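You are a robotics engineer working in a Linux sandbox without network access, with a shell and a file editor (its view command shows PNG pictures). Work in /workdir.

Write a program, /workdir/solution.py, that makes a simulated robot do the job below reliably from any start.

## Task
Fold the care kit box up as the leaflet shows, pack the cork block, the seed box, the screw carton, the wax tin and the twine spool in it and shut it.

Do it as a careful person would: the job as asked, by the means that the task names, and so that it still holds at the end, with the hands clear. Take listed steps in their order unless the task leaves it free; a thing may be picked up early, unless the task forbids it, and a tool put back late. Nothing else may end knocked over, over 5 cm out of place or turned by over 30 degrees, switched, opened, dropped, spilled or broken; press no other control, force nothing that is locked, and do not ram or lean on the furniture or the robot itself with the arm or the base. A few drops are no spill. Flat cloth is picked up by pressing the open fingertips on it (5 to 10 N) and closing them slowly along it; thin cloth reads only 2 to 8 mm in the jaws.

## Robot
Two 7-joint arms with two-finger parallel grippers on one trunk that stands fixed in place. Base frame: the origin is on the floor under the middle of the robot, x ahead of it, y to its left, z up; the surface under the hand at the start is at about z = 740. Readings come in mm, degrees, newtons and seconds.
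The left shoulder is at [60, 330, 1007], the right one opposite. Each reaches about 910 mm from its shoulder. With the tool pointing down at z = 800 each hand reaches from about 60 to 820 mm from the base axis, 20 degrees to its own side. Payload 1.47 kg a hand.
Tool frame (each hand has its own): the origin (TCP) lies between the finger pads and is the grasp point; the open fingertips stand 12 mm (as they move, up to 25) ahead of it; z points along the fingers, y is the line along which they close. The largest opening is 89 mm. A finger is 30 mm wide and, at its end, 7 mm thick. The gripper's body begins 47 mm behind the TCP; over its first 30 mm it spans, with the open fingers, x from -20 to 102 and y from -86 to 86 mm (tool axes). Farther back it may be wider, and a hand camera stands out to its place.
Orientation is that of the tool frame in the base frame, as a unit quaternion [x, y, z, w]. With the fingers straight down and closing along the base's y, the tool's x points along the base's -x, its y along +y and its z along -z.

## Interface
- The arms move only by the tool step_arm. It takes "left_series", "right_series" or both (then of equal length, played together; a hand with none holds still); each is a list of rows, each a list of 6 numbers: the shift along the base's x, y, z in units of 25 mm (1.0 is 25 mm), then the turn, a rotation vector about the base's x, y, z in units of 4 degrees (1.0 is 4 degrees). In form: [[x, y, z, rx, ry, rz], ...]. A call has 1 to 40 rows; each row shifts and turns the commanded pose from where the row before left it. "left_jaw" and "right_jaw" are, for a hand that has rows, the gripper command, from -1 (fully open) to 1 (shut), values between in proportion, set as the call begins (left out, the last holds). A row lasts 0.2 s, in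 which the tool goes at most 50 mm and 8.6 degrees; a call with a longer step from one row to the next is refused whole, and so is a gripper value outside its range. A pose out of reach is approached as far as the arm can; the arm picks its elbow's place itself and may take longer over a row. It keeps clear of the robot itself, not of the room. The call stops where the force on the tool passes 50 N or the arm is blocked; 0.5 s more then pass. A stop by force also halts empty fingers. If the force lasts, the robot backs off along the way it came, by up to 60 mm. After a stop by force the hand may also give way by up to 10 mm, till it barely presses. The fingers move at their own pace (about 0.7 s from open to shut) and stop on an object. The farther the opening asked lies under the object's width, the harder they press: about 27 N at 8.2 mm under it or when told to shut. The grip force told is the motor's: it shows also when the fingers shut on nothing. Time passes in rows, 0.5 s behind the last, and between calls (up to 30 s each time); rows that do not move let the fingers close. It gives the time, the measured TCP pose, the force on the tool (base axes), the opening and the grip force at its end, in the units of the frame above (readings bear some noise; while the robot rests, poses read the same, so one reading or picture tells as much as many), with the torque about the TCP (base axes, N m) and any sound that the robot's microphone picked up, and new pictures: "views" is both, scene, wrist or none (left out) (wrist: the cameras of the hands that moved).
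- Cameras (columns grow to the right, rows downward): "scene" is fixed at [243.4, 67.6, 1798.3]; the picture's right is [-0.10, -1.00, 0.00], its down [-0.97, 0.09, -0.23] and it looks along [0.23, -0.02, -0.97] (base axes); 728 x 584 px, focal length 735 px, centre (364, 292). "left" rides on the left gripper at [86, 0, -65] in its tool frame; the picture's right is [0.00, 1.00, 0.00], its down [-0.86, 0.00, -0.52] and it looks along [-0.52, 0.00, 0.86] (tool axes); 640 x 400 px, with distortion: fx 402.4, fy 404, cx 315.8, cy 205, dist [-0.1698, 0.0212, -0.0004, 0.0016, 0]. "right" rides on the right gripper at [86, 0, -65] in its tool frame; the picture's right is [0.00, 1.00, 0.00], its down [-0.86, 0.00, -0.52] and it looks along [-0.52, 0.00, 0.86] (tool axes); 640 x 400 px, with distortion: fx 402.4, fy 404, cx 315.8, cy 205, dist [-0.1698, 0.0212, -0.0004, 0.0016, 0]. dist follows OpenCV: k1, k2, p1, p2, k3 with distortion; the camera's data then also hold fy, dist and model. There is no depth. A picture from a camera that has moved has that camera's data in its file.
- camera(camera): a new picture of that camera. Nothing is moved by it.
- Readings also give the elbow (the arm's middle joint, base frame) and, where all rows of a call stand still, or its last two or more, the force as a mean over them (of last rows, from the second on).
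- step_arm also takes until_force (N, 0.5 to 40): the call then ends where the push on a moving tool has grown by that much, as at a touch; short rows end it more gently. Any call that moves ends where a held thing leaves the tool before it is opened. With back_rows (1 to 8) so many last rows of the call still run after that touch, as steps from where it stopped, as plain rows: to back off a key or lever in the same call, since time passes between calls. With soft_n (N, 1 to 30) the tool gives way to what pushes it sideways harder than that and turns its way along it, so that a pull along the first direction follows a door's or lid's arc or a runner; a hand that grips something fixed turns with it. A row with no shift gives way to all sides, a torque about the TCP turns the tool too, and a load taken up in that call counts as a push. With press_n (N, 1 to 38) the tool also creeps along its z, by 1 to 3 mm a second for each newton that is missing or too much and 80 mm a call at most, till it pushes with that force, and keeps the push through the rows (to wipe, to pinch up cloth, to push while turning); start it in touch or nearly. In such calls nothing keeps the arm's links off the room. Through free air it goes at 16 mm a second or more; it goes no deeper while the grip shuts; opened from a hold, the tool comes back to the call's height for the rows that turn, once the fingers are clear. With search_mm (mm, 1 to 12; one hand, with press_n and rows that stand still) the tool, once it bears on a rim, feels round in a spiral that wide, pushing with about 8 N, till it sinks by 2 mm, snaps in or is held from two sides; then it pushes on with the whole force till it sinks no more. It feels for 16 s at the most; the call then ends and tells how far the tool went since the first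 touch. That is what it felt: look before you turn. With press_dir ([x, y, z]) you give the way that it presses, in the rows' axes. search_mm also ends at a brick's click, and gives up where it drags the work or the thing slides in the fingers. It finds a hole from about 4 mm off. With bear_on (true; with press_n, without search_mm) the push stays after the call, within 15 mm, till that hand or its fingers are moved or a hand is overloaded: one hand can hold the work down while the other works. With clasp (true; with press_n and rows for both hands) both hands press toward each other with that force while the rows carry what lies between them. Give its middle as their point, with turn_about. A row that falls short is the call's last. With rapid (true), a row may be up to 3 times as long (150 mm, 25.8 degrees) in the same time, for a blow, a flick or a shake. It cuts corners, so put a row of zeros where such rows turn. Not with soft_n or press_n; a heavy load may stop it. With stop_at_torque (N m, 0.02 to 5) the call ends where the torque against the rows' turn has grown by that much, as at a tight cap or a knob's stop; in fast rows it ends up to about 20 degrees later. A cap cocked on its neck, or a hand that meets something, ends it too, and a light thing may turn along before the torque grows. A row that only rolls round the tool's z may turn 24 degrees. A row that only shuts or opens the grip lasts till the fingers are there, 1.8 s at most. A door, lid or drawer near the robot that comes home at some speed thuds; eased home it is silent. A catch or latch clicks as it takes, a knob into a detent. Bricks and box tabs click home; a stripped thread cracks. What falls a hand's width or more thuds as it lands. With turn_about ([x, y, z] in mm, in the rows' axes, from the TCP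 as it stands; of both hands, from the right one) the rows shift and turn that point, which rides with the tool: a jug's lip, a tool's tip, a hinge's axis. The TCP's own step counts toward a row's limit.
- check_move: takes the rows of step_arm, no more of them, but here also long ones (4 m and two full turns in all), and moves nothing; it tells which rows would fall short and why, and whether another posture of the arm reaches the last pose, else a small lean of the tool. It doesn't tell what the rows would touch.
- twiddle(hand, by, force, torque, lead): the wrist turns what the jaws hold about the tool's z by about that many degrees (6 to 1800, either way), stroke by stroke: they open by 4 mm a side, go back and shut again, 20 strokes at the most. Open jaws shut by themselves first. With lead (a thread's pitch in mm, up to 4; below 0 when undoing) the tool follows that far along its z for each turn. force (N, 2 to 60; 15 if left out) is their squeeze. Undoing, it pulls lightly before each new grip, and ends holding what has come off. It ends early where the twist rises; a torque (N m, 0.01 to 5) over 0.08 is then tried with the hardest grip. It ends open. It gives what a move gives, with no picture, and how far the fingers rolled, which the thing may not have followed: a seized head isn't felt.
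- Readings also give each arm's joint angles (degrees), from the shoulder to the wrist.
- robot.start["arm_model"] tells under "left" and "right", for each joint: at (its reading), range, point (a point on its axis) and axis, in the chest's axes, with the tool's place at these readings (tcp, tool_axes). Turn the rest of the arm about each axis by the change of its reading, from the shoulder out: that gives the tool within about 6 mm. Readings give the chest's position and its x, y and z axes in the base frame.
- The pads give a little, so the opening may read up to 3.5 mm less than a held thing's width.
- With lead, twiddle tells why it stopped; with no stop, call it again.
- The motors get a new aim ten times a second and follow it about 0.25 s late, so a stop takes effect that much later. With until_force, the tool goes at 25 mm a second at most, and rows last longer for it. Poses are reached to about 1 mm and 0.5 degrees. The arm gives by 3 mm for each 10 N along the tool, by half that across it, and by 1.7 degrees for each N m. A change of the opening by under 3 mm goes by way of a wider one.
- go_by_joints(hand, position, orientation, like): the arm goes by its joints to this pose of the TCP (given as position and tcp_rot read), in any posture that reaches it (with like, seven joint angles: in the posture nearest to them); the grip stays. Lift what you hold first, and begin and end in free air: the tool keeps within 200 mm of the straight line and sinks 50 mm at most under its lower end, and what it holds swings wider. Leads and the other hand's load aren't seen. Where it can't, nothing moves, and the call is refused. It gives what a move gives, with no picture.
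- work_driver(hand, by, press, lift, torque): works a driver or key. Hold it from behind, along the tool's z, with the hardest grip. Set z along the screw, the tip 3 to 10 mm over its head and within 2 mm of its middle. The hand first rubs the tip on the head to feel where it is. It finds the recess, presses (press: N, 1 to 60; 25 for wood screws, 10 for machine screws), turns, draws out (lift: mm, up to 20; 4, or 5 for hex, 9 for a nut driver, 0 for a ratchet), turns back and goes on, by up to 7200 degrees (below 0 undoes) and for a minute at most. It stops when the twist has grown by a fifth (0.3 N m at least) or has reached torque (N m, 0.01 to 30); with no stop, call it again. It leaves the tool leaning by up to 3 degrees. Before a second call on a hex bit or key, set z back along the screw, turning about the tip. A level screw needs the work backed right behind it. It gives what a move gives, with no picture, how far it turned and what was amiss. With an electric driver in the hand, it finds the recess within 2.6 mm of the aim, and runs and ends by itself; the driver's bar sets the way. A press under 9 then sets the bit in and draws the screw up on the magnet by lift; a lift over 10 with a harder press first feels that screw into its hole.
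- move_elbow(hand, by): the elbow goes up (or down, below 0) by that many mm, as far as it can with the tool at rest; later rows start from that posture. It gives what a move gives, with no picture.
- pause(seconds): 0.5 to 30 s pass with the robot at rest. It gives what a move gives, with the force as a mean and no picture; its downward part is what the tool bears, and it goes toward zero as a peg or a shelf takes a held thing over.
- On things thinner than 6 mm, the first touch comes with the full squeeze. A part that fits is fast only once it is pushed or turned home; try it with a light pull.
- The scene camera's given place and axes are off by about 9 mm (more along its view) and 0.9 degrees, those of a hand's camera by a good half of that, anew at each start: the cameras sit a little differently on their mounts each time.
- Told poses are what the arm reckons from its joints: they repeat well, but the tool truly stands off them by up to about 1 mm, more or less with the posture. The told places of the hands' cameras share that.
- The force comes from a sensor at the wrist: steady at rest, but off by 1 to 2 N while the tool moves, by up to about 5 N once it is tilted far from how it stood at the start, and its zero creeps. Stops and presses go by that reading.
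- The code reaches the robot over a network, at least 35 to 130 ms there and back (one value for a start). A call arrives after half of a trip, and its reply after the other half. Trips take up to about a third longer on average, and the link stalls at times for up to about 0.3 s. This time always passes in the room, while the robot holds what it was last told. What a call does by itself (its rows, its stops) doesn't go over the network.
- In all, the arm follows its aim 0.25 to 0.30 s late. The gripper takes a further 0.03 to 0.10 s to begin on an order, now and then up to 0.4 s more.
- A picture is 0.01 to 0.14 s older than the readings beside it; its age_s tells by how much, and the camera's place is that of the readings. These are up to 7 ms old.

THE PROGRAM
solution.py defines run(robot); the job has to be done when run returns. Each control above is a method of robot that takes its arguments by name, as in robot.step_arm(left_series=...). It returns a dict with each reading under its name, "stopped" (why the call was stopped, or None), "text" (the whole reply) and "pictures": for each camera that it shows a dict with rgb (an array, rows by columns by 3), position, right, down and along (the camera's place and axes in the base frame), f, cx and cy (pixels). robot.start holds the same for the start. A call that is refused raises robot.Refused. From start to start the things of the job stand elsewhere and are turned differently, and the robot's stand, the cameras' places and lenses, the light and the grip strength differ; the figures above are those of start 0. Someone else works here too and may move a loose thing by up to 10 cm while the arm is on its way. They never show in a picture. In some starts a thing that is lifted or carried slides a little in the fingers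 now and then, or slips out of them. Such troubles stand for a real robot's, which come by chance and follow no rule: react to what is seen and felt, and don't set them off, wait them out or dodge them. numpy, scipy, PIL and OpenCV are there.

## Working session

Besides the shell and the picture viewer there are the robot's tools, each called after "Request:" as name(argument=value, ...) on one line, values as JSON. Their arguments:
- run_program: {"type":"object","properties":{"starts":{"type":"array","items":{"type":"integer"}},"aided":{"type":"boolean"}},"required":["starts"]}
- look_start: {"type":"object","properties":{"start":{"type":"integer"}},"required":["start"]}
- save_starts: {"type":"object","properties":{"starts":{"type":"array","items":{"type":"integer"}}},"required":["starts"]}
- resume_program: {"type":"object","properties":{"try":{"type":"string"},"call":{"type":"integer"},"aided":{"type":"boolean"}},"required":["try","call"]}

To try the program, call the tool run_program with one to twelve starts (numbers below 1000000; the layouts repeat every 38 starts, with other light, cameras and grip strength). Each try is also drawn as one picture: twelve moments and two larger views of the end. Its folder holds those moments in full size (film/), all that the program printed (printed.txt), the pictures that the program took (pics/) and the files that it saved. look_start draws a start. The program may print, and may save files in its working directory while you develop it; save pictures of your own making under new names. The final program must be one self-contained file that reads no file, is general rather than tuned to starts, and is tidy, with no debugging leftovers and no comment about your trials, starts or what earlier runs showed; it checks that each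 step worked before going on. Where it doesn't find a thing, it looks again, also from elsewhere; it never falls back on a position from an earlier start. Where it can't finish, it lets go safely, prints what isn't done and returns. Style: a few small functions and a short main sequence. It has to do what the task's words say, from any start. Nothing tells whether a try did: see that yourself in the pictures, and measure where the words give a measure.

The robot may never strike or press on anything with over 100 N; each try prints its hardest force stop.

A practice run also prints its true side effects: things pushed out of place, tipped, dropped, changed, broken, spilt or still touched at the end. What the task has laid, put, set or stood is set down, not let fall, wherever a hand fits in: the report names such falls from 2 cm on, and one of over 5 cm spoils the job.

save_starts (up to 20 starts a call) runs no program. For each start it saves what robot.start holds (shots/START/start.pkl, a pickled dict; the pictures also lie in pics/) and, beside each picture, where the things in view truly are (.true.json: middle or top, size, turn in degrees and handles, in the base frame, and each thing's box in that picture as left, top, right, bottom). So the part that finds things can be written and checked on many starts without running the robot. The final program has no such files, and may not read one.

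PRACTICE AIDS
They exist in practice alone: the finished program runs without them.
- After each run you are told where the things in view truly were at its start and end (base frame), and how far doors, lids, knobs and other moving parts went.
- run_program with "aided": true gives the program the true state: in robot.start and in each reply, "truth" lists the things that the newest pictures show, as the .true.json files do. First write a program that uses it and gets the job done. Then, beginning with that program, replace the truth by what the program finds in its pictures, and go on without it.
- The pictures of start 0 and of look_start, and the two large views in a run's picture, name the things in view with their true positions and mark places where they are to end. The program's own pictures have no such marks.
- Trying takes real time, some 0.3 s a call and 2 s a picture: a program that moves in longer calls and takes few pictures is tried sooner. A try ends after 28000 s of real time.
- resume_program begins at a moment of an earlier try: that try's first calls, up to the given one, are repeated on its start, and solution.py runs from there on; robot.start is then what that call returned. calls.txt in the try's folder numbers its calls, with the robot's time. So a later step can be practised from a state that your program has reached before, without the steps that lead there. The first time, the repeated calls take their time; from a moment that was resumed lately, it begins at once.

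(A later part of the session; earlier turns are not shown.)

```bash
cd /workdir; cat src/d_ground.py src/e_job.py
```

```text
# ---------------------------------------------------------------- the table

class Ground:
    """The table as the survey shows it: its wood's colour, its front edge and the room between things."""

    STEP = 4.0
    RIM = 8.0         # of a thing, that may pass for wood
    XS, YS = np.arange(200, 1000, STEP), np.arange(-720, 640, STEP)

    def __init__(self, views, blank):
        beside = blank.point(BLANK[:, :3] + 12 * BLANK[:, 3:])[None]
        self.wood = {hand: np.nanmedian([tint(view.colours(beside)) for view in views if view.hand == hand], (0, 1, 2))
                     for hand in SIDE}
        cells = grid(self.XS, self.YS, 0)
        tints = np.array([tint(view.colours(cells, blur=2)) - self.wood[view.hand] for view in views])
        seen = np.isfinite(tints[..., 0]).sum(0)
        bare = ((tints[..., 0] > -0.17) & (np.abs(tints[..., 1]) < 0.11)).sum(0) >= 0.4 * seen
        u, v, _ = np.moveaxis(blank.local(cells), -1, 0)
        counted = (seen > 0) & ((np.abs(u - 62) > 235) | (np.abs(v) > 150))
        share = (bare & counted).sum(1) / np.maximum(counted.sum(1), 1)
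        first = 3 + np.argmax((share[6:] + share[5:-1] - share[1:-5] - share[:-6])[:80])
        self.edge = self.XS[first]
        bare[:first + 3] = True
        card = (np.abs(u - 62) < 232) & (np.abs(v) < np.interp(u, *BREADTH))
        unlike = np.abs(tints - np.nanmedian(tints[:, card], (0, 1)))
        bare |= card & (((unlike[..., 0] < 0.35) & (unlike[..., 1] < 0.18)).sum(0) >= 0.4 * seen)
        cores = cv2.morphologyEx((~bare).astype(np.uint8), cv2.MORPH_OPEN, np.ones((5, 5)))
        things = cv2.morphologyEx(cv2.dilate(cores, np.ones((7, 7))) & ~bare, cv2.MORPH_CLOSE, np.ones((15, 15)))
        self.room = self.STEP * (cv2.distanceTransform(1 - things, cv2.DIST_L2, 5)
                                 - cv2.distanceTransform(things, cv2.DIST_L2, 5)) - self.RIM

    def block(self, point):
        """Note that a finger has met a thing here."""
        distance = np.hypot(self.XS[:, None] - point[0], self.YS[None, :] - point[1])
        self.room = np.minimum(self.room, distance - HALF_FINGER - self.RIM)

    def clearance(self, points):
        """How far these points are from the nearest thing; below 0 inside one."""
        i = np.clip(np.round((points[..., 0] - self.XS[0]) / self.STEP).astype(int), 0, len(self.XS) - 1)
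        j = np.clip(np.round((points[..., 1] - self.YS[0]) / self.STEP).astype(int), 0, len(self.YS) - 1)
        return self.room[i, j]

    def place(self, x, outline):
        """The frame at this x that keeps the outline clear of things, as near to both arms as may be."""
        def cost(frame):
            return abs(frame.y + 140) + 10 * max(0, 10 - self.clearance(frame.point(outline)).min())
        return min((Frame(x, y) for y in np.arange(-320, -60, self.STEP)), key=cost)

    def skirt(self, start, shift, spin):
        """The frame that is shifted and turned so much from start, set aside as the things on the way ask."""
        def cost(aside):
            x, y = np.array([start.x, start.y]) + shift + aside
            frames = [Frame(start.x + part * (x - start.x), start.y + part * (y - start.y), start.yaw + part * spin)
                      for part in (0.5, 1)]
            overlap = sum(max(0, 10 - self.clearance(frame.point(BLANK[::3, :3])).min()) for frame in frames)
            return np.linalg.norm(aside) + 10 * overlap + 10 * max(0, self.edge + 40 - x), frames[1]
        asides = [np.array([dx, dy]) for dx in range(-80, 81, 10) for dy in range(-80, 81, 10) if np.hypot(dx, dy) < 81]
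        return min(map(cost, asides), key=lambda pair: pair[0])[1]

    def waypoint(self, start, goal):
        """Where to slide the blank next: straight out from under a thing that lies on it, or else toward the goal."""
        if self.clearance(start.point(BLANK[:, :3])).min() < -20:
            free = self.skirt(start, 0, 0)
            if not free.is_near(start, 25, 1):
                return free
        shift, spin = (goal.origin - start.origin)[:2], wrap(goal.yaw - start.yaw)
        share = min(1, 110 / (np.linalg.norm(shift) + 1e-6), 25 / (abs(spin) + 1e-6))
        return goal if share == 1 else self.skirt(start, share * shift, share * spin)


# ---------------------------------------------------------------- the job's state

TRAVEL = 66           # fingertips pass over everything that stands on the table
LOOK = 146
FORWARD, BACKWARD = down(0), down(180)
SURVEY = {"right": [(400, -200, 275, 180), (480, -120, 195, 90), (560, -200, 235, 0), (500, -260, 125, -90)],
          "left": [(420, 200, 275, 180), (400, -80, 235, 180), (450, -150, 155, -90), (520, -60, 195, 0),
                   (500, -40, 115, 90)]}
PARKED = {"right": ROOM.tips((480, -480, 180), outward("right")), "left": ROOM.tips((480, 200, 180), outward("left"))}


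class Job:
    """The robot, the table, where the box stands and what has been done to it."""

    def __init__(self, robot):
        self.rig = Rig(robot)
        self.ground = None
        self.box = self.station = ROOM
        self.placing = None
        self.flat = {(panel, hand) for panel in CUTS if panel not in BEHIND_EARS for hand in SIDE}
        self.goods = {data[0]: Good(*data) for data in GOODS}

    def edges(self, hand):
        """The box's edges that this hand's camera can go by."""
        flat = [on_side(side, CUTS[panel]) for panel, side in sorted(self.flat)]
        return np.vstack(flat + ([] if ("slot", hand) in self.flat else [on_side(hand, TRAY)]))

    def lift(self, *panels, hands=tuple(SIDE)):
        """Note that these panels no longer lie flat."""
        self.flat -= {(panel, hand) for panel in panels for hand in hands}

    def lies_flat(self, view, panel):
        return shows(view, on_side(view.hand, CUTS[panel]), self.box)

    def is_moved(self):
        return not self.box.is_near(self.station, 25, 8)

    def go(self, hand, points, tool=None, **options):
        """Take the fingertips through points of the box's frame."""
        tool = outward(hand) if tool is None else tool
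        self.rig.move({hand: [self.box.tips(point, tool) for point in points]}, **options)

    def rise(self, *hands, height=TRAVEL):
        self.rig.move({hand: [self.rig.lifted(hand, height)] for hand in hands})

    def hover(self, hand, u, v, height=LOOK):
        """The path up and over to a place beside or above the box; the hand turns with the box only so far."""
        tool = turn(UP, np.clip(self.box.yaw, -25, 25) - self.box.yaw) @ outward(hand)
        return self.rig.swing(hand, *self.box.tips((u, v, height), tool), clear=TRAVEL)

    def recognise(self, view):
        """Find the box anew in a picture: near where it stood and, unless it is right there, farther off too."""
        edges, best, found = self.edges(view.hand), 0.5, None
        for span, spin, step, doubt in ((12, 5, 1.5, 0), (140, 45, 3, 0.12)):
            yaws = self.box.yaw + np.arange(-spin, spin + 0.1, step / 2)
            frame = refine([view], edges, search([view], edges, self.box, span, yaws, step))
            quality = agreement([view], edges, frame) - doubt
            if quality > best:
                best, found = quality, frame
            if found and (best > 0.88 or found.is_near(self.box, 4, 1.5)):
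                break
        self.box = found or self.box
        return bool(found)

    def locate(self, hand, u, v):
        """Look at the box from above this place, and from higher up if it doesn't show."""
        for height in (LOOK, LOOK + 60, LOOK + 120):
            self.rig.move(self.hover(hand, u, v, height), gap=0)
            view = self.rig.look(hand)
            if self.recognise(view):
                return view
        raise Trouble("the box is not to be seen")

    def confirm(self, hand, u, v):
        view = self.locate(hand, u, v)
        require(not self.is_moved(), "the box has been moved")
        return view

    def bear_on(self, hand, newtons, against=(0, 0, 0)):
        """Press down and keep pressing; the slant toward the shoulder makes up for the arm's give."""
        inward = unit((SHOULDER[hand] - self.rig.tips(hand)) * [1, 1, 0])
        self.rig.bear_on(hand, newtons * unit(0.33 * inward + self.box.axes @ against - UP))

    def pin(self, hand, look, spot, against=(0, 0, 0), lean=0):
        """Look with one hand, and pin the box down with the other, braced against the push that is to come."""
        other = OTHER[hand]
        self.rig.move(self.hover(hand, *look) | self.hover(other, *spot, TRAVEL), gap=0)
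        self.confirm(hand, *look)
        self.go(other, [(*spot, TRAVEL), (*spot, 8.5)], turn(ACROSS, -lean) @ outward(other), mm=20)
        self.bear_on(other, 35, against)
        return self.confirm(hand, *look)


# ---------------------------------------------------------------- finding and placing the blank

def survey(job):
    """Look at the table with both hands; find the blank, the cameras' mounts and the free room."""
    rig = job.rig
    for shift in ((0, 0, 0), (40, 40, 30)):
        poses = {hand: [ROOM.tips(np.add(stop[:3], shift), down(stop[3])) for stop in SURVEY[hand]] for hand in SIDE}
        for hand in SIDE:
            rig.settle(hand, *poses[hand][0])
        views = []
        for hand in ("right", "left"):
            for pose in poses[hand]:
                rig.move({hand: [pose]}, gap=89)
                views.append(rig.look(hand))
            if hand == "right":
                rig.move({hand: [PARKED[hand]]})
        blank = search(views, BLANK[::2], Frame(540, -100), 320, range(-180, 180, 3), 4)
        blank = refine(views, BLANK, blank, rig.mounts, windows=(10, 7, 4, 2.5, 2))
        if all(agreement([view for view in views if view.hand == hand], BLANK, blank) > 0.5 for hand in SIDE):
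            job.box, job.station, job.ground = blank, blank, Ground(views, blank)
            return
        rig.mounts = {hand: np.zeros(6) for hand in SIDE}
    raise Trouble("the flat box is not to be seen")


def slide_blank(job, goal):
    """Slide the blank under two fingertips that press on its small panels, in short strokes so that the push stays even."""
    spots = [(u, v * SIDE[hand], 0) for panel, u, v in (("front ear", -98, 123), ("back ear", 96, 123), ("wing", 198, 114))
             for hand in SIDE if (panel, hand) in job.flat]

    def cost(pair):
        left, right = (np.array([job.box.point(spot), goal.point(spot)]) for spot in pair)
        far = max(np.linalg.norm(left - SHOULDER["left"], axis=1).max(), np.linalg.norm(right - SHOULDER["right"], axis=1).max())
        overhang = job.ground.edge + 28 - min(left[:, 0].min(), right[:, 0].min())
        crowding = 150 - (left[:, 1] - right[:, 1]).min()
        return max(far, 700) - 0.3 * np.linalg.norm(left[0] - right[0]) + 20 * max(0, overhang, crowding)

    pair = dict(zip(SIDE, min(((left, right) for left in spots for right in spots), key=cost)))

    def poses(frame, height):
        return {hand: ROOM.tips(frame.point(spot) + UP * (height - TABLE), outward(hand)) for hand, spot in pair.items()}

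    job.rig.move({hand: [job.rig.lifted(hand, TRAVEL), poses(job.box, TRAVEL)[hand], poses(job.box, 18)[hand]]
                  for hand in pair}, gap=0)
    job.rig.move({hand: [pose] for hand, pose in poses(job.box, 6).items()}, mm=5)
    way = [Frame(job.box.x + part * (goal.x - job.box.x), job.box.y + part * (goal.y - job.box.y),
                 job.box.yaw + part * wrap(goal.yaw - job.box.yaw)) for part in (0.5, 1)]
    rows = job.rig.rows({hand: [poses(frame, 6)[hand] for frame in way] for hand in pair}, mm=8, degrees=3)
    job.rig.play({hand: [STILL] * 6 + series for hand, series in rows.items()},
                 per_call=3, press_n=14, press_dir=[0, 0, -1])
    job.box = goal
    job.rise(*pair)


def place_blank(job):
    """Bring the blank square in front of the robot, where both hands reach all round it."""
    goal = job.ground.place(max(460, job.ground.edge + 68), TRAY_ROOM)
    for _ in range(12):
        room = [job.ground.clearance(frame.point(TRAY_ROOM)).min() for frame in (job.box, goal)]
        if job.box.is_near(goal, 16, 4) and room[0] > min(0, room[1] - 8):
            return
        slide_blank(job, job.ground.waypoint(job.box, goal))
        job.locate("right", *job.box.local(job.box.point((40, 0, 0)) - 130 * ACROSS)[:2])
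    require(job.box.is_near(goal, 30, 10), "the flat box doesn't slide into reach")


def true_cameras(job):
    """Fit the cameras' mounts once more, from where they look while the hands work."""
    job.rig.move(job.hover("left", 0, 135) | job.hover("right", 0, -135))
    views = [job.confirm(hand, 0, 135 * SIDE[hand]) for hand in SIDE]
    job.box = refine(views, BLANK, job.box, job.rig.mounts, windows=(5, 3, 2))
```

```bash
cd /workdir; cat src/f_fold.py
```

```text
# ---------------------------------------------------------------- folding the tray

def arc_rows(inward, radius, start, end, count):
    """Rows along which the free edge of a panel swings up."""
    angles = np.radians(np.linspace(start, end, count + 1))
    points = radius * (np.outer(-np.cos(angles), inward) + np.outer(np.sin(angles), UP))
    return [row(step) for step in np.diff(points, axis=0)]


def pry_up(job, hand, edge, out, tool, radius, newtons, angle=45):
    """Press the side of the fingers against a flat panel's edge and take it up by friction."""
    outside = edge + (HALF_FINGER + 4) * out
    sag = 6 if job.box.point(edge)[0] < job.ground.edge - 25 else 0
    job.go(hand, [outside + TRAVEL * UP, outside + 18 * UP], tool, gap=0)
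    job.rig.attempt({hand: [job.box.tips(outside - (1 + sag) * UP, tool)]}, mm=4, rest=1, until_force=7)
    if job.rig.tips(hand)[2] > TABLE + 5:
        job.ground.block(job.rig.tips(hand))
        job.placing = None
        raise Trouble("a thing lies beside the box")
    inward = -job.box.axes @ out
    job.rig.press(hand, newtons, inward, [STILL] * 7 + arc_rows(inward, radius, 0, angle, 9))


def panel_angle(job, view, hinge, out, length, least=66):
    spots = [(along, length) for along in range(-32, 33, 4)]
    return fold_angle(view, job.box, hinge + CARD / 2 * UP, out, UP, spots, least)


def fold_panel(job, view, panel, hinge, tool, length, top, wait, newtons=15):
    """Pry a panel up, get under it and push it past upright, since it springs back."""
    hand, out = view.hand, tool[:, 0]

    def at(away, up):
        return hinge + (away + HALF_FINGER) * out + up * UP

    def under(angle, radius, up):
        cos, sin = np.cos(np.radians(angle)), np.sin(np.radians(angle))
        return at(radius * cos + CARD / 2 * sin, radius * sin + CARD / 2 * (1 - cos) + up)

    if job.lies_flat(view, panel) or panel_angle(job, view, hinge, out, length, least=5) < 25:
        pry_up(job, hand, hinge + length * out, out, tool, length, newtons)
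        job.rig.play({hand: arc_rows(-job.box.axes @ out, length, 48, 75, 5)})
        job.go(hand, [at(0.8 * length, length + 4), at(length + 4, length - 8), at(length + 4, 8)], tool, mm=20)
    else:
        job.go(hand, [at(length + 4, TRAVEL), at(length + 4, 8)], tool)
    over = list(zip(np.linspace(90, top, 5), np.linspace(0.7 * length, length - 8, 5)))
    job.go(hand, [under(angle, length, -14) for angle in (25, 40, 60)]
           + [under(angle, radius, -1) for angle, radius in over], tool, mm=9, rest=wait)
    job.go(hand, [under(angle, radius, 2) for angle, radius in over[-2::-1]]
           + [under(60, length, -8), at(0.6 * length, TRAVEL)], tool, mm=20)


def fold_side(job, hand):
    side = SIDE[hand]
    hinge, look = 101.5 * side * ACROSS, (0, 135 * side)
    view = job.pin(hand, look, (0, -45 * side), 0.15 * side * ACROSS)
    job.lift("side", "front ear", "back ear", hands=[hand])
    fold_panel(job, view, "side", hinge, outward(hand), 43.5, 150, 25)
    require(panel_angle(job, job.locate(hand, *look), hinge, side * ACROSS, 43.5) > 75, "the side doesn't stay up")


def sweep_ear(job, hand, end, first=0, last=152, height=11):
    """Swing the ear at one end (-1 front, 1 back) of a standing side inward, past square."""
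    side = SIDE[hand]

    def behind(angle, off=0, height=height):
        cos, sin = np.cos(np.radians(angle)), np.sin(np.radians(angle))
        along, normal = np.array([end * cos, -side * sin]), np.array([end * sin, side * cos])
        finger = normal / np.maximum(np.abs(normal), 0.5) * [9, HALF_FINGER]
        return (*([end * 70.8, side * 103] + 38 * along + (CARD / 2 + off) * normal + finger), height)

    job.go(hand, [behind(first - 5, 18, TRAVEL), behind(first - 5, 18)], mm=30)
    job.go(hand, [behind(angle) for angle in np.linspace(first, last, 11)], mm=12, rest=12)
    job.go(hand, [behind(134), behind(115), behind(95), behind(78, 3), behind(78, 3, TRAVEL)], mm=25)


def fold_ears(job, hand):
    side = SIDE[hand]
    job.pin(hand, (0, 135 * side), (0, -70 * side))
    for end in (-1, 1):
        sweep_ear(job, hand, end)
    view = job.locate(hand, 0, 135 * side)
    require(all(job.lies_flat(view, panel) for panel in BEHIND_EARS), "the ears don't stay in")
    job.flat |= {(panel, hand) for panel in BEHIND_EARS}


def crease_front_wall(job):
    """Crease the wall's top by a level push on the raised inner wall's edge; that leaves a corner to push on."""
    rig = job.rig

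    def go(*points, **options):
        job.go("right", [(u, -25, w) for u, w in points], FORWARD, **options)

    is_flat = job.lies_flat(job.pin("right", (0, -135), (48, 72), -0.15 * ALONG), "inner wall")
    job.lift("front wall", "inner wall")
    if not is_flat:
        go((-92, 110))
        go((-92, 52), (-125, 35), (-142, 4), mm=10, rest=10)
    go((-184, TRAVEL + 30))
    pry_up(job, "right", np.array([-164.8, -25, 0]), -ALONG, FORWARD, 90, 10, angle=30 if is_flat else 12)
    go((-150, rig.tips("right")[2] - TABLE), (-130, 40), (-112, 40), (-91, 33), mm=6, rest=4)
    spring = rig.force("right")
    go((-115, 45), (-140, 75), (-140, 90), mm=20)
    require(np.linalg.norm(spring - rig.force("right")) > 1, "the inner wall doesn't come up")
    view = job.locate("right", 0, -135)
    require(job.lies_flat(view, "front wall") and not job.lies_flat(view, "inner wall"), "the wall's top doesn't crease")


def astride(job, hand, gap, *points, tilt=0):
    """A path of the outer pad of a hand that straddles the front wall."""
    v, tool = {"left": 77, "right": -54}[hand], turn(ACROSS, -tilt) @ outward(hand)
    return {hand: [job.box.pad((u, v, w), tool, gap) for u, w in points]}


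def raise_front_wall(job):
    """Push the front wall up with one pad, catching the inner wall under the palm; the other finger then pins the base."""
    rig, path = job.rig, partial(astride, job, "right")
    view = job.pin("right", (60, -130), (48, 72), -0.15 * ALONG)
    rig.move(path(89, (-146, 85), (-146, 14)), gap=89)
    rig.move(path(64, (-129, 12), (-125, 3.5)), mm=6, gap=64)
    if job.lies_flat(view, "front wall"):
        inward = job.box.axes @ ALONG
        rig.press("right", 12, inward, [STILL] * 6 + arc_rows(inward, 43, 5, 50, 10))
    else:
        rig.move(path(64, (-108, 8), (-100, 24)), mm=6)
    rig.move(path(64, (-96, 34), (-91, 35)), mm=6)
    rig.move(path(64, (-85, 30), (-81, 14), (-78.5, 3), tilt=12), mm=6, degrees=4)
    rig.move(path(64, (-78, 3)), degrees=4)
    job.bear_on("right", 20)
    require(rig.tips("right")[2] < TABLE + 2, "the inner wall keeps the right hand off the base")


def roll_inner_wall(job):
    """Roll the inner wall down under one fingertip, and hold it there."""
    rig, path = job.rig, partial(astride, job, "left")
    job.locate("left", 60, 130)
    job.go("left", [(-67, 100, 100)], gap=50)
    rig.move(path(50, (-92, 75)))
    rig.move(path(50, (-92, 44), (-93, 34), (-97, 24), (-97, 10), (-96, 3)), mm=5, rest=1)
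    rig.move(path(26, (-78, 3.5)), gap=26, rest=2)
    rig.move(path(22, (-77, 3.5)), gap=0, rest=2)
    require(rig.gap("left") < 33, "the inner wall doesn't roll in")


def pinch_tabs_home(job):
    """Pinch the double wall with both hands, rocking them while the tabs still scrape on the base."""
    rig = job.rig

    def both(gap, u, tilt=0):
        return astride(job, "left", gap, (u, 3.5), tilt=tilt) | astride(job, "right", gap, (u, 3.5), tilt=tilt)

    rig.move(astride(job, "right", 26, (-78, 3.5)), gap=26, rest=2)
    rig.move(both(14, -76), gap=0, rest=4)
    for tilt in (6, 12, 0, 12):
        if rig.gap("left") > 12:
            rig.move(both(14, -76, tilt), rest=3)
    rig.move(both(10, -75.4), rest=2)
    rig.play({hand: [STILL] * 4 for hand in SIDE}, gap=35)
    job.rise(*SIDE)


def lock_front_wall(job):
    raise_front_wall(job)
    roll_inner_wall(job)
    pinch_tabs_home(job)
    job.rig.move(job.hover("left", 0, 190) | job.hover("right", 60, -130))
    require(shows(job.locate("right", 60, -130), WALL_MIDDLE, job.box, within=6), "the tabs don't lock")
    job.lift("slot")


# ---------------------------------------------------------------- folding the lid

def grip_front_wall(job):
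    job.rig.move(job.hover("left", -70.7, 70, TRAVEL), gap=35)
    job.go("left", [(-70.7, 70, 20)], mm=20)
    require(6 < job.rig.grip("left", 0) < 13, "the front wall is not in the left hand")


def release_front_wall(job):
    job.rig.grip("left", 35)
    job.rig.move(job.hover("left", -20, 190))


def slide_tray(job, goal):
    """Slide the box by its front wall."""
    job.rig.move(job.hover("right", 20, -200))
    grip_front_wall(job)
    position, tool = job.rig.pose("left")
    job.rig.move({"left": [(goal.point(job.box.local(position)), goal.axes @ job.box.axes.T @ tool)],
                  "right": [goal.tips((20, -200, LOOK), outward("right"))]}, mm=12, degrees=2, rest=1)
    job.box = goal
    release_front_wall(job)
    job.locate("right", 20, -130)
    require(job.box.is_near(goal, 16, 5), "the box doesn't slide along")


def place_for_lid(job):
    slide_tray(job, job.ground.place(max(400, job.ground.edge - 10), LID_ROOM))


def place_for_packing(job):
    slide_tray(job, job.ground.place(max(470, job.ground.edge + 78), PACKING_ROOM))


def square_ear(job, hand):
    """Swing a back ear in farther, now that the side can't give way: one that stands out jams the back wall."""
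    look = (150, 135 * SIDE[hand])
    job.pin(hand, look, (180, -48 * SIDE[hand]))
    sweep_ear(job, hand, 1, first=75, last=163, height=18)
    require(job.lies_flat(job.locate(hand, *look), "back wall"), "the back ear doesn't stay in")


def fold_wing(job, hand):
    side = SIDE[hand]
    hinge, look = np.array([198, 96.3 * side, 0]), (150, 135 * side)
    view = job.pin(hand, look, (180, -48 * side), 0.15 * side * ACROSS)
    job.lift("wing", hands=[hand])
    fold_panel(job, view, "wing", hinge, outward(hand), 35.9, 154, 25)
    require(panel_angle(job, job.locate(hand, *look), hinge, side * ACROSS, 35.9) > 78, "the wing doesn't stay up")


def fold_flap(job):
    def look_from_behind():
        job.go("right", [(290, -20, LOOK)], FORWARD)
        return job.rig.look("right")

    hinge = np.array([256, -20, 0])
    job.pin("right", (150, -135), (180, 25), 0.15 * ALONG, lean=20)
    job.lift("flap")
    fold_panel(job, look_from_behind(), "flap", hinge, FORWARD, 34.6, 100, 2, newtons=18)
    job.locate("right", 150, -135)
    require(panel_angle(job, look_from_behind(), hinge, ALONG, 34.6, least=-10) > 25, "the flap doesn't stay up")


def lift_lid_by_flap(job):
    """Pinch the flap, bend it just enough, and lift the lid by it until a finger fits under."""
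    rig, tool = job.rig, outward("right")
    job.go("right", [(266, -50, TRAVEL)], gap=60)
    job.go("right", [(266, -50, 11.5)])
    job.go("right", [(258, -50, 11.5)], gap=20, rest=2)
    job.go("right", [(256, -50, 11.5)], gap=0, rest=3)
    require(1.2 < rig.gap("right") < 7, "the flap is not in the right hand")
    held = job.box.local(rig.pose("right")[0]) - FLAP_HINGE

    def lifted(angle, lean, pull=3, off=0):
        tilt = turn(ACROSS, -lean)
        hinge = BACK_HINGE + (WALL + LID + pull) * slant(angle)
        return job.box.point(hinge + tilt @ (held + off * UP)), job.box.axes @ tilt @ tool

    rig.move({"right": [lifted(0, 14, pull=0), lifted(0, 30, pull=0)]}, degrees=4, rest=15)
    rig.move({"right": [lifted(angle, 0.6 * angle) for angle in (5, 15, 30, 45, 55)]}, mm=14, degrees=4, rest=10)
    rig.move({"right": [lifted(40, 18), lifted(25, 3)]}, mm=14, degrees=4)
    rig.grip("right", 45)
    rig.move({"right": [lifted(25, 3, off=45)]})


def push_back_wall_up(job):
    """Push the lid forward from behind, so that the back wall folds, and let it spring back."""
    def path(*points):
        return {"right": [job.box.nose((u, -40, w), FORWARD) for u, w in points]}

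    arc = [(BACK_HINGE + 176 * slant(angle) - 19 * UP)[::2] for angle in (26, 32, 40, 50)]
    job.rig.move(path((230, 170), (278, 130), (276, 40)), gap=0)
    job.rig.move(path((255, 45), *arc, (150, 125), (110, 140), (70, 142), (30, 135)), mm=12, rest=5)
    job.rig.move(path((110, 145), (200, 130), (250, 170)), mm=25)


def back_wall_angle(job):
    spots = [(101.7, away) for away in range(22, 42, 2)]
    return fold_angle(job.confirm("right", 20, -130), job.box, BACK_HINGE, ALONG, UP, spots, least=0)


def raise_back_wall(job):
    job.rig.move(job.hover("left", 0, 135) | job.hover("right", 20, -130))
    is_low = back_wall_angle(job) < 18
    grip_front_wall(job)
    job.lift("back wall")
    if is_low:
        lift_lid_by_flap(job)
    push_back_wall_up(job)
    job.go("right", [(120, -230, 170)])
    release_front_wall(job)
    require(back_wall_angle(job) > 33, "the back wall doesn't stay up")
```

```bash
cd /workdir; cat src/g_goods.py src/h_pack.py
```

```text
# ---------------------------------------------------------------- the goods

# Ranges of warmth, greenness and lightness, counted from those of the table's wood.
ORANGE = (0.11, -0.02, -0.3), (0.6, 0.12, 9)
BROWN = (0.2, -0.09, -9), (0.9, 0.12, 9)
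RED = (0.1, -0.6, -9), (0.9, -0.09, 0)
SCARLET = (0.1, -0.7, -9), (1.3, -0.14, 9)
GREEN = (-1.0, 0.12, -9), (-0.1, 0.9, 9)
BLUE = (-3, -0.2, -9), (-0.65, 0.12, 9)
YELLOW = (-0.02, 0.14, -0.5), (3, 1.0, 9)
TAN = (0.03, -0.025, -0.5), (0.36, 0.12, 9)
CREAM = (-0.06, 0.02, 0.25), (0.24, 0.12, 9)
SILVER = (-0.9, -0.1, -0.15), (-0.15, 0.1, 9)
# A brown top stands out from card only by its warmth, and the hand may shade it.
TOP_SHIFTS = (0, 0, 0), (0.045, 0, 0), (0.095, 0, 0), (0.08, 0, -0.45)
CLEARLY = 0.78        # a likeness that leaves no doubt
BOARD = 12.0
LABEL = 0.85          # of the tin's width
CIRCLE = np.array([heading(angle) for angle in range(0, 360, 15)])
SQUARE = np.array([(1, 1, 0), (-1, 1, 0), (-1, -1, 0), (1, -1, 0)])


class Shape:
    """A way in which a good may lie: its size, and the colours of its top and its sides.

    One that rolls lies on its round side, which then counts as its top.
    """

    def __init__(self, size, top, sides=(), rolls=False):
        self.top, self.sides, self.rolls = top, sides, rolls
        self.length, self.width, self.height = size
        self.round = self.length == self.width
        self.rim = (CIRCLE if self.round else SQUARE) * size / 2
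        if rolls:
            self.ends = np.array([(CIRCLE[:, (0, 2, 1)] + (0, end, 1)) * size / 2 for end in (1, -1)])
        elif sides:
            self.ends = np.array([self.rim + self.height * UP, self.rim])
        else:
            self.ends = np.array([LABEL * self.rim + self.height * UP] * 2)


class Good:
    """A thing to pack: its place in the box and its shapes, the upright one first.

    It keeps where it was seen (frame), where the hand last had it (touched), where the fingers didn't get round it
    (balked) and how often it has been drawn aside.
    """

    def __init__(self, name, slot, *shapes):
        self.name, self.slot, self.shapes = name, slot, shapes
        self.frame, self.shape, self.floor, self.quality = None, shapes[0], BOARD, 0.0
        self.touched, self.balked, self.draws = None, None, 0

    def has_balked(self):
        return bool(self.balked) and self.frame.is_near(self.balked, 5, 360)

    def forget(self):
        self.frame, self.quality = None, 0.0


GOODS = [("cork block", (-22, -57), Shape((60, 34, 22), [ORANGE], [BROWN, RED]),
          Shape((60, 34, 22), [SCARLET], [SCARLET]), Shape((60, 22, 34), [SCARLET], [SCARLET, BROWN])),
         ("seed box", (-22, 1), Shape((58, 36, 20), [GREEN], [GREEN]), Shape((58, 20, 36), [GREEN], [GREEN])),
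         ("screw carton", (-24, 58), Shape((50, 32, 26), [BLUE], [BLUE]), Shape((50, 26, 32), [BLUE], [BLUE])),
         ("wax tin", (38, -12), Shape((46, 46, 22), [YELLOW]),
          Shape((46, 46, 22), [SILVER], [SILVER]), Shape((46, 22, 46), [SILVER], rolls=True)),
         ("twine spool", (40, 55), Shape((38, 38, 30), [TAN, CREAM], [GREEN]), Shape((36, 25, 37), [GREEN], rolls=True))]


def painted(tints, colours, clipped=False):
    """Where the picture has one of these colours, allowing for what the camera has clipped off the red."""
    mask = np.zeros(tints.shape[:2], np.uint8)
    for low, high in colours:
        lost = clipped * np.clip(np.maximum(low[0] - tints[..., 0], 2 * (tints[..., 1] - high[1])) + 0.01, 0, 0.3)
        whole = tints + lost[..., None] * (1, -0.5, 0)
        mask |= ((whole > low) & (whole < high)).all(-1)
    return cv2.morphologyEx(mask, cv2.MORPH_CLOSE, np.ones((7, 7)))


def likeness(view, shape, top, sides, frame, floor):
    """How well the shape, standing in this frame, covers its colours in the picture (1 at best)."""
    near, far = sorted(frame.point(shape.ends + floor * UP), key=lambda end: np.linalg.norm(end.mean(0) - view.position))
    face, body = view.pixels(near), view.pixels(np.vstack([near, far]))
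    halo = body.mean(0) + 1.3 * (body - body.mean(0))
    low = np.clip(halo.min(0), 0, top.shape[::-1]).astype(int)
    high = np.clip(halo.max(0) + 1, 0, top.shape[::-1]).astype(int)
    if (high - low).min() < 2:
        return 0.0
    zone = np.zeros((high - low)[::-1], np.uint8)
    hulls = [cv2.convexHull(np.round(16 * (points - low)).astype(np.int32)) for points in (halo, body, face)]
    for label, hull in zip((1, 3, 1) if shape.rolls else (1, 2, 3), hulls):
        cv2.fillConvexPoly(zone, hull, label, shift=4)
    top, sides = (mask[low[1]:high[1], low[0]:high[0]] for mask in (top, sides))
    score = float(top[zone == 3].sum()) + float(sides[zone == 2].sum()) - float((top | sides)[zone == 1].sum())
    areas = [cv2.contourArea(hull) / 16 ** 2 for hull in hulls]
    cut_off = max(0, areas[0] - np.count_nonzero(zone))
    return (score - cut_off) / (areas[1] - shape.rolls * areas[2])


def climb(score, frame):
    """Shift and turn the frame, in ever smaller steps, while that raises its score."""
    best = score(frame)
    for step in (8, 4, 2, 1, 0.5):
        moves = step * np.vstack([np.diag([1, 1, 2]), -np.diag([1, 1, 2])])
        while True:
            frames = [Frame(frame.x + dx, frame.y + dy, frame.yaw + spin) for dx, dy, spin in moves]
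            scores = [score(other) for other in frames]
            if max(scores) <= best:
                break
            best, frame = max(scores), frames[np.argmax(scores)]
    return best, frame


def floor_under(job, view, place):
    """The height of what a thing at this place stands on: the box's base, the grey board or the table."""
    u, v, _ = job.box.local(place.origin)
    if abs(u) < 70 and abs(v) < 100:
        return CARD
    tints = tint(view.colours(place.point([40 * CIRCLE + BOARD * UP]))) - job.ground.wood[view.hand]
    grey = (tints[..., 0] < -0.17) & (tints[..., 2] < 0.2)
    return BOARD if grey.sum() > 0.35 * np.isfinite(tints[..., 0]).sum() else 0.0


def fits(job, view, shape, top, sides, area):
    """Quality, frame and floor of the shape, fitted to each of the likeliest patches of its top's colour."""
    cells = grid(*(np.arange(low, high, 4) for low, high in area), BOARD + shape.height)
    pixels = np.clip(view.pixels(cells), -50, 5000).astype(np.float32)
    seen = cv2.remap(top.astype(np.float32), pixels, None, cv2.INTER_LINEAR)
    blobs = cv2.GaussianBlur(seen, (0, 0), 2.5) - cv2.GaussianBlur(seen, (0, 0), 7)
    peaks = np.argwhere((blobs == cv2.dilate(blobs, np.ones((9, 9)))) & (blobs > 0.15))
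    for i, j in sorted(peaks, key=lambda peak: -blobs[tuple(peak)])[:4]:
        floor = floor_under(job, view, Frame(*cells[i, j, :2]))
        for yaw in (0,) if shape.round else (0, 60, 120):
            start = Frame(*cells[i, j, :2], yaw)
            yield *climb(lambda frame: likeness(view, shape, top, sides, frame, floor), start), floor


def spot(job, view, good):
    """Find the good in a picture, upright anywhere or fallen near where the hand last had it; keep the best sight."""
    colours = cv2.GaussianBlur(view.rgb, (0, 0), 1)
    tints, clipped = tint(colours) - job.ground.wood[view.hand], colours[..., 0] > 247
    packed = [other.frame for other in job.goods.values() if other.touched and other.frame and other is not good]
    table = np.array([(job.ground.edge - 30, 820), (-440, 560)])
    guesses = [(good.shapes[0], shift, table) for shift in TOP_SHIFTS]
    if good.touched:
        area = np.clip(good.touched.origin[:2, None] + (-130, 130), table[:, :1], table[:, 1:])
        guesses[1:1] = [(shape, TOP_SHIFTS[0], area) for shape in good.shapes[1:]]
    for shape, shift, area in guesses:
        if any(shift) and good.quality > CLEARLY:
            break
        top, sides = painted(tints - shift, shape.top, clipped), painted(tints, shape.sides)
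        for quality, frame, floor in fits(job, view, shape, top, sides, area):
            is_new = not any(frame.is_near(other, 24, 360) for other in packed)
            if is_new and quality > max(good.quality, 0.7 if any(shift) else 0.57):
                good.frame, good.shape, good.floor, good.quality = frame, shape, floor, quality


# ---------------------------------------------------------------- packing

CARRY = 58
ROOF = 40             # a good must be lower than this for the lid to shut
TIGHT = 9             # of the room that the fingers like to have, they can do without this much
THINNEST = 16         # of the goods, should one have fallen on its side
OVERLOOK = [(430, 150, 180), (440, 270, -160), (450, -100, 180), (520, 100, -90), (520, 100, 90)]


def look_for(job, good):
    """Look where the hand last had the good, over the board and elsewhere, noting the other goods on the way."""
    last = [good.touched] if good.touched else []
    places = [(at.x, at.y, bearing(at.origin - SHOULDER["left"]) - 140) for at in last] + OVERLOOK
    for k, (x, y, azimuth) in enumerate(places):
        if good.quality > CLEARLY and (k > 1 or all(other.frame for other in job.goods.values())):
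            break
        job.rig.move(job.rig.swing("left", *ROOM.tips((x, y, 230), down(azimuth)), clear=LOOK), gap=89)
        view = job.rig.look("left")
        for other in job.goods.values():
            if other.quality <= CLEARLY:
                spot(job, view, other)
    require(good.frame, "the %s is not to be seen" % good.name)


def neighbours(job, good):
    """Points on the outlines of the other goods and of the box's walls."""
    outlines = [other.frame.point(share * other.shape.rim + (1 - share) * np.roll(other.shape.rim, 1, 0))
                for other in job.goods.values() if other.frame and other is not good for share in (0.25, 0.5, 0.75, 1)]
    return np.vstack(outlines + [job.box.point(WALLS)])


def crowding(shape, centre, tool, around):
    """How far the things around reach into the room that a good and the fingers beside it like to have."""
    x, y, _ = np.abs((around - centre) @ tool).T
    return max(np.minimum(HALF_FINGER + TIGHT - x, shape.width / 2 + 19 + TIGHT - y).max(),
               np.minimum(shape.length / 2 - x, shape.width / 2 - y).max())


def grasp_axes(job, good):
    """Tool axes that grip the good's width, with fingers and camera clear of what stands around."""
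    centre, around = good.frame.origin, neighbours(job, good)
    arm = bearing(centre - SHOULDER["left"])

    def option(azimuth):
        rolled = np.clip(wrap(azimuth - arm), -168, 168)
        tool = down(arm + rolled)
        camera = centre + 115 * tool[:, 0]
        u, v, _ = job.box.local(camera)
        near = 5 * max(0, crowding(good.shape, centre, tool, around) - 3) + 5 * max(0, min(u - 50, 150 - abs(v)))
        return near + 2 * max(0, camera[0] - 660) + abs(wrap(azimuth - arm - rolled)) + abs(rolled + 125) / 20, tool

    azimuths = range(0, 360, 10) if good.shape.round else (good.frame.yaw, good.frame.yaw + 180)
    return min(map(option, azimuths), key=lambda pair: pair[0])[1]


def above(good, tool, height):
    return ROOM.tips((good.frame.x, good.frame.y, height), tool)


def require_held(job, good):
    good.touched = Frame(*job.rig.tips("left")[:2])
    require(job.rig.gap("left") > THINNEST, "the %s is not in the hand" % good.name)


def aim(job, good):
    """Look at the good from close above, following it if it has been moved; give the tool axes to grip it with."""
    rig = job.rig
    for height in (100, 100, 140, 180):
        if not good.frame:
            look_for(job, good)
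        expected, aimed = good.frame.origin, grasp_axes(job, good)
        rig.move(rig.swing("left", *above(good, aimed, LOOK), clear=LOOK), gap=89)
        rig.move({"left": [above(good, aimed, height)]})
        good.forget()
        spot(job, rig.look("left"), good)
        if good.frame and np.linalg.norm(good.frame.origin - expected) < 25:
            tool = grasp_axes(job, good)
            if tool[:, 0] @ aimed[:, 0] > 0.8:
                return tool
    raise Trouble("the %s doesn't show from close by" % good.name)


def draw_clear(job, good, tool):
    """Draw the good, under the shut fingertips, away from what leaves the fingers no room; a tall one keels over."""
    rig, centre, around = job.rig, good.frame.origin, neighbours(job, good)

    def cost(shift):
        tight = sum(max(0, crowding(good.shape, centre + part * shift, tool, around)) for part in (0.3, 0.6, 1, 1, 1))
        way = -abs(shift @ tool[:, 1]) if good.shape.height > ROOF else np.linalg.norm(shift) / 10
        return tight + way + 4 * max(0, job.ground.edge + 50 - (centre + shift)[0])

    shift = min(np.vstack([length * CIRCLE for length in (8, 13, 19, 26, 36)]), key=cost)
    if good.has_balked():
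        shift *= 1.6
    if good.floor == CARD:
        u = job.box.local(centre)[0]
        job.go("right", [(u, -121, TRAVEL), (u, -121, 25)], gap=0)
    touch = centre + 4 * unit(shift) - TABLE * UP
    rig.move({"left": [ROOM.tips(touch + TRAVEL * UP, tool)]}, gap=0)
    rig.attempt({"left": [ROOM.tips(touch + (good.floor + 8) * UP, tool)]}, mm=3, until_force=3)
    require(rig.tips("left")[2] > TABLE + good.floor + 12, "the %s is not where it was seen" % good.name)
    good.touched = good.balked = good.frame
    good.draws += 1
    rig.press("left", 6, -UP, [STILL] * 3 + [row(shift / 7)] * 8)


def pick(job, good, tool, gap):
    rig = job.rig
    rig.move({"left": [above(good, tool, CARRY)]}, gap=gap)
    rig.attempt({"left": [above(good, tool, good.floor + 2)]}, mm=5, until_force=6)
    if rig.tips("left")[2] > TABLE + good.floor + good.shape.height - 6:
        good.balked = good.frame
        raise Trouble("the fingers don't get round the " + good.name)
    rig.grip("left", 0)
    require_held(job, good)
    carry(job, good, {"left": [above(good, tool, CARRY)]}, mm=15)


def carry(job, good, path, mm=25):
    stopped = job.rig.attempt(path, mm=mm)
    require_held(job, good)
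    require(not stopped, stopped)


def route(job, good):
    """Two stops on the way to the box's left wall that keep the good from passing over the others."""
    start, end = job.box.local(good.frame.origin), np.array([good.slot[0], 110, 0])
    around = job.box.local(neighbours(job, good)[:-len(WALLS)])

    def cost(stops):
        way = np.vstack([np.linspace(a, b, 10) for a, b in zip([start, *stops], [*stops, end])])
        nearest = np.linalg.norm(way[:, None] - around, axis=2).min(1, initial=np.inf)
        return np.linalg.norm(np.diff(way, axis=0), axis=1) @ (1 + np.maximum(0, 35 - nearest[1:]))

    free = [(u, v, 0) for u in range(-40, 201, 30) for v in range(160, 461, 30) if v > 145 + 0.7 * u]
    return min(((first, (u, 160, 0)) for first in free for u in (-40, -10, 20)), key=cost)


def put(job, good):
    """Carry the good low over the box's wall and set it down in its place, or else take it back."""
    rig, (u, v) = job.rig, good.slot
    home, stops = rig.pose("left"), [job.box.tips(stop + CARRY * UP, BACKWARD) for stop in route(job, good)]
    carry(job, good, {"left": [rig.shifted("left", position) for position, _ in stops]})
    carry(job, good, rig.swing("left", *stops[-1]))
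    rig.raise_elbow("left")
    carry(job, good, {"left": [job.box.tips((u, across, CARRY), BACKWARD) for across in (110, v)]})
    rig.attempt({"left": [job.box.tips((u, v, 1), BACKWARD)]}, mm=4, until_force=5)
    require_held(job, good)
    if rig.tips("left")[2] > TABLE + 20:
        carry(job, good, rig.swing("left", *home, clear=CARRY))
        raise Trouble("the %s doesn't go down in the box" % good.name)
    rig.grip("left", rig.gap("left") + 8)


def confirm_packed(job, good):
    """Look at the good's place; a good that doesn't show clearly there is where the hand has felt it settle."""
    place = Frame(*job.box.point((*good.slot, 0))[:2], job.box.yaw)
    job.rise("left")
    job.go("left", [(*good.slot, 100)], BACKWARD, gap=89)
    good.forget()
    spot(job, job.rig.look("left"), good)
    if good.quality <= CLEARLY:
        good.frame = place
    require(good.frame.is_near(place, 12, 360), "the %s doesn't stay in its place" % good.name)
    good.quality = 1.0


def confirm_tray(job):
    """Look at the box with the right hand while the left stands out of the light, then make way."""
    rig = job.rig
    rig.move({"left": [rig.lifted("left", LOOK), rig.shifted("left", job.box.tips((-20, 190, LOOK), BACKWARD)[0])]})
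    job.confirm("right", 20, -130)
    rig.move(job.hover("right", 20, -280))


def pack(job, name):
    """Pack a good, first drawing it clear if need be; one that has fallen in and can't be taken up again stays in."""
    good = job.goods[name]
    confirm_tray(job)
    try:
        tool = aim(job, good)
        tight = crowding(good.shape, good.frame.origin, tool, neighbours(job, good))
        is_low, is_in = good.shape.height < ROOF, good.floor == CARD
        if is_low and tight < TIGHT and not good.has_balked():
            pick(job, good, tool, gap=good.shape.width + 17 - np.clip(tight, 1, TIGHT))
            put(job, good)
            confirm_packed(job, good)
        elif not (is_low and is_in) or good.draws < 4 and job.box.local(good.frame.origin)[1] > 30:
            draw_clear(job, good, tool)
            raise Trouble("the %s can't be gripped where it lies" % good.name)
    except Trouble:
        good.forget()
        raise
```

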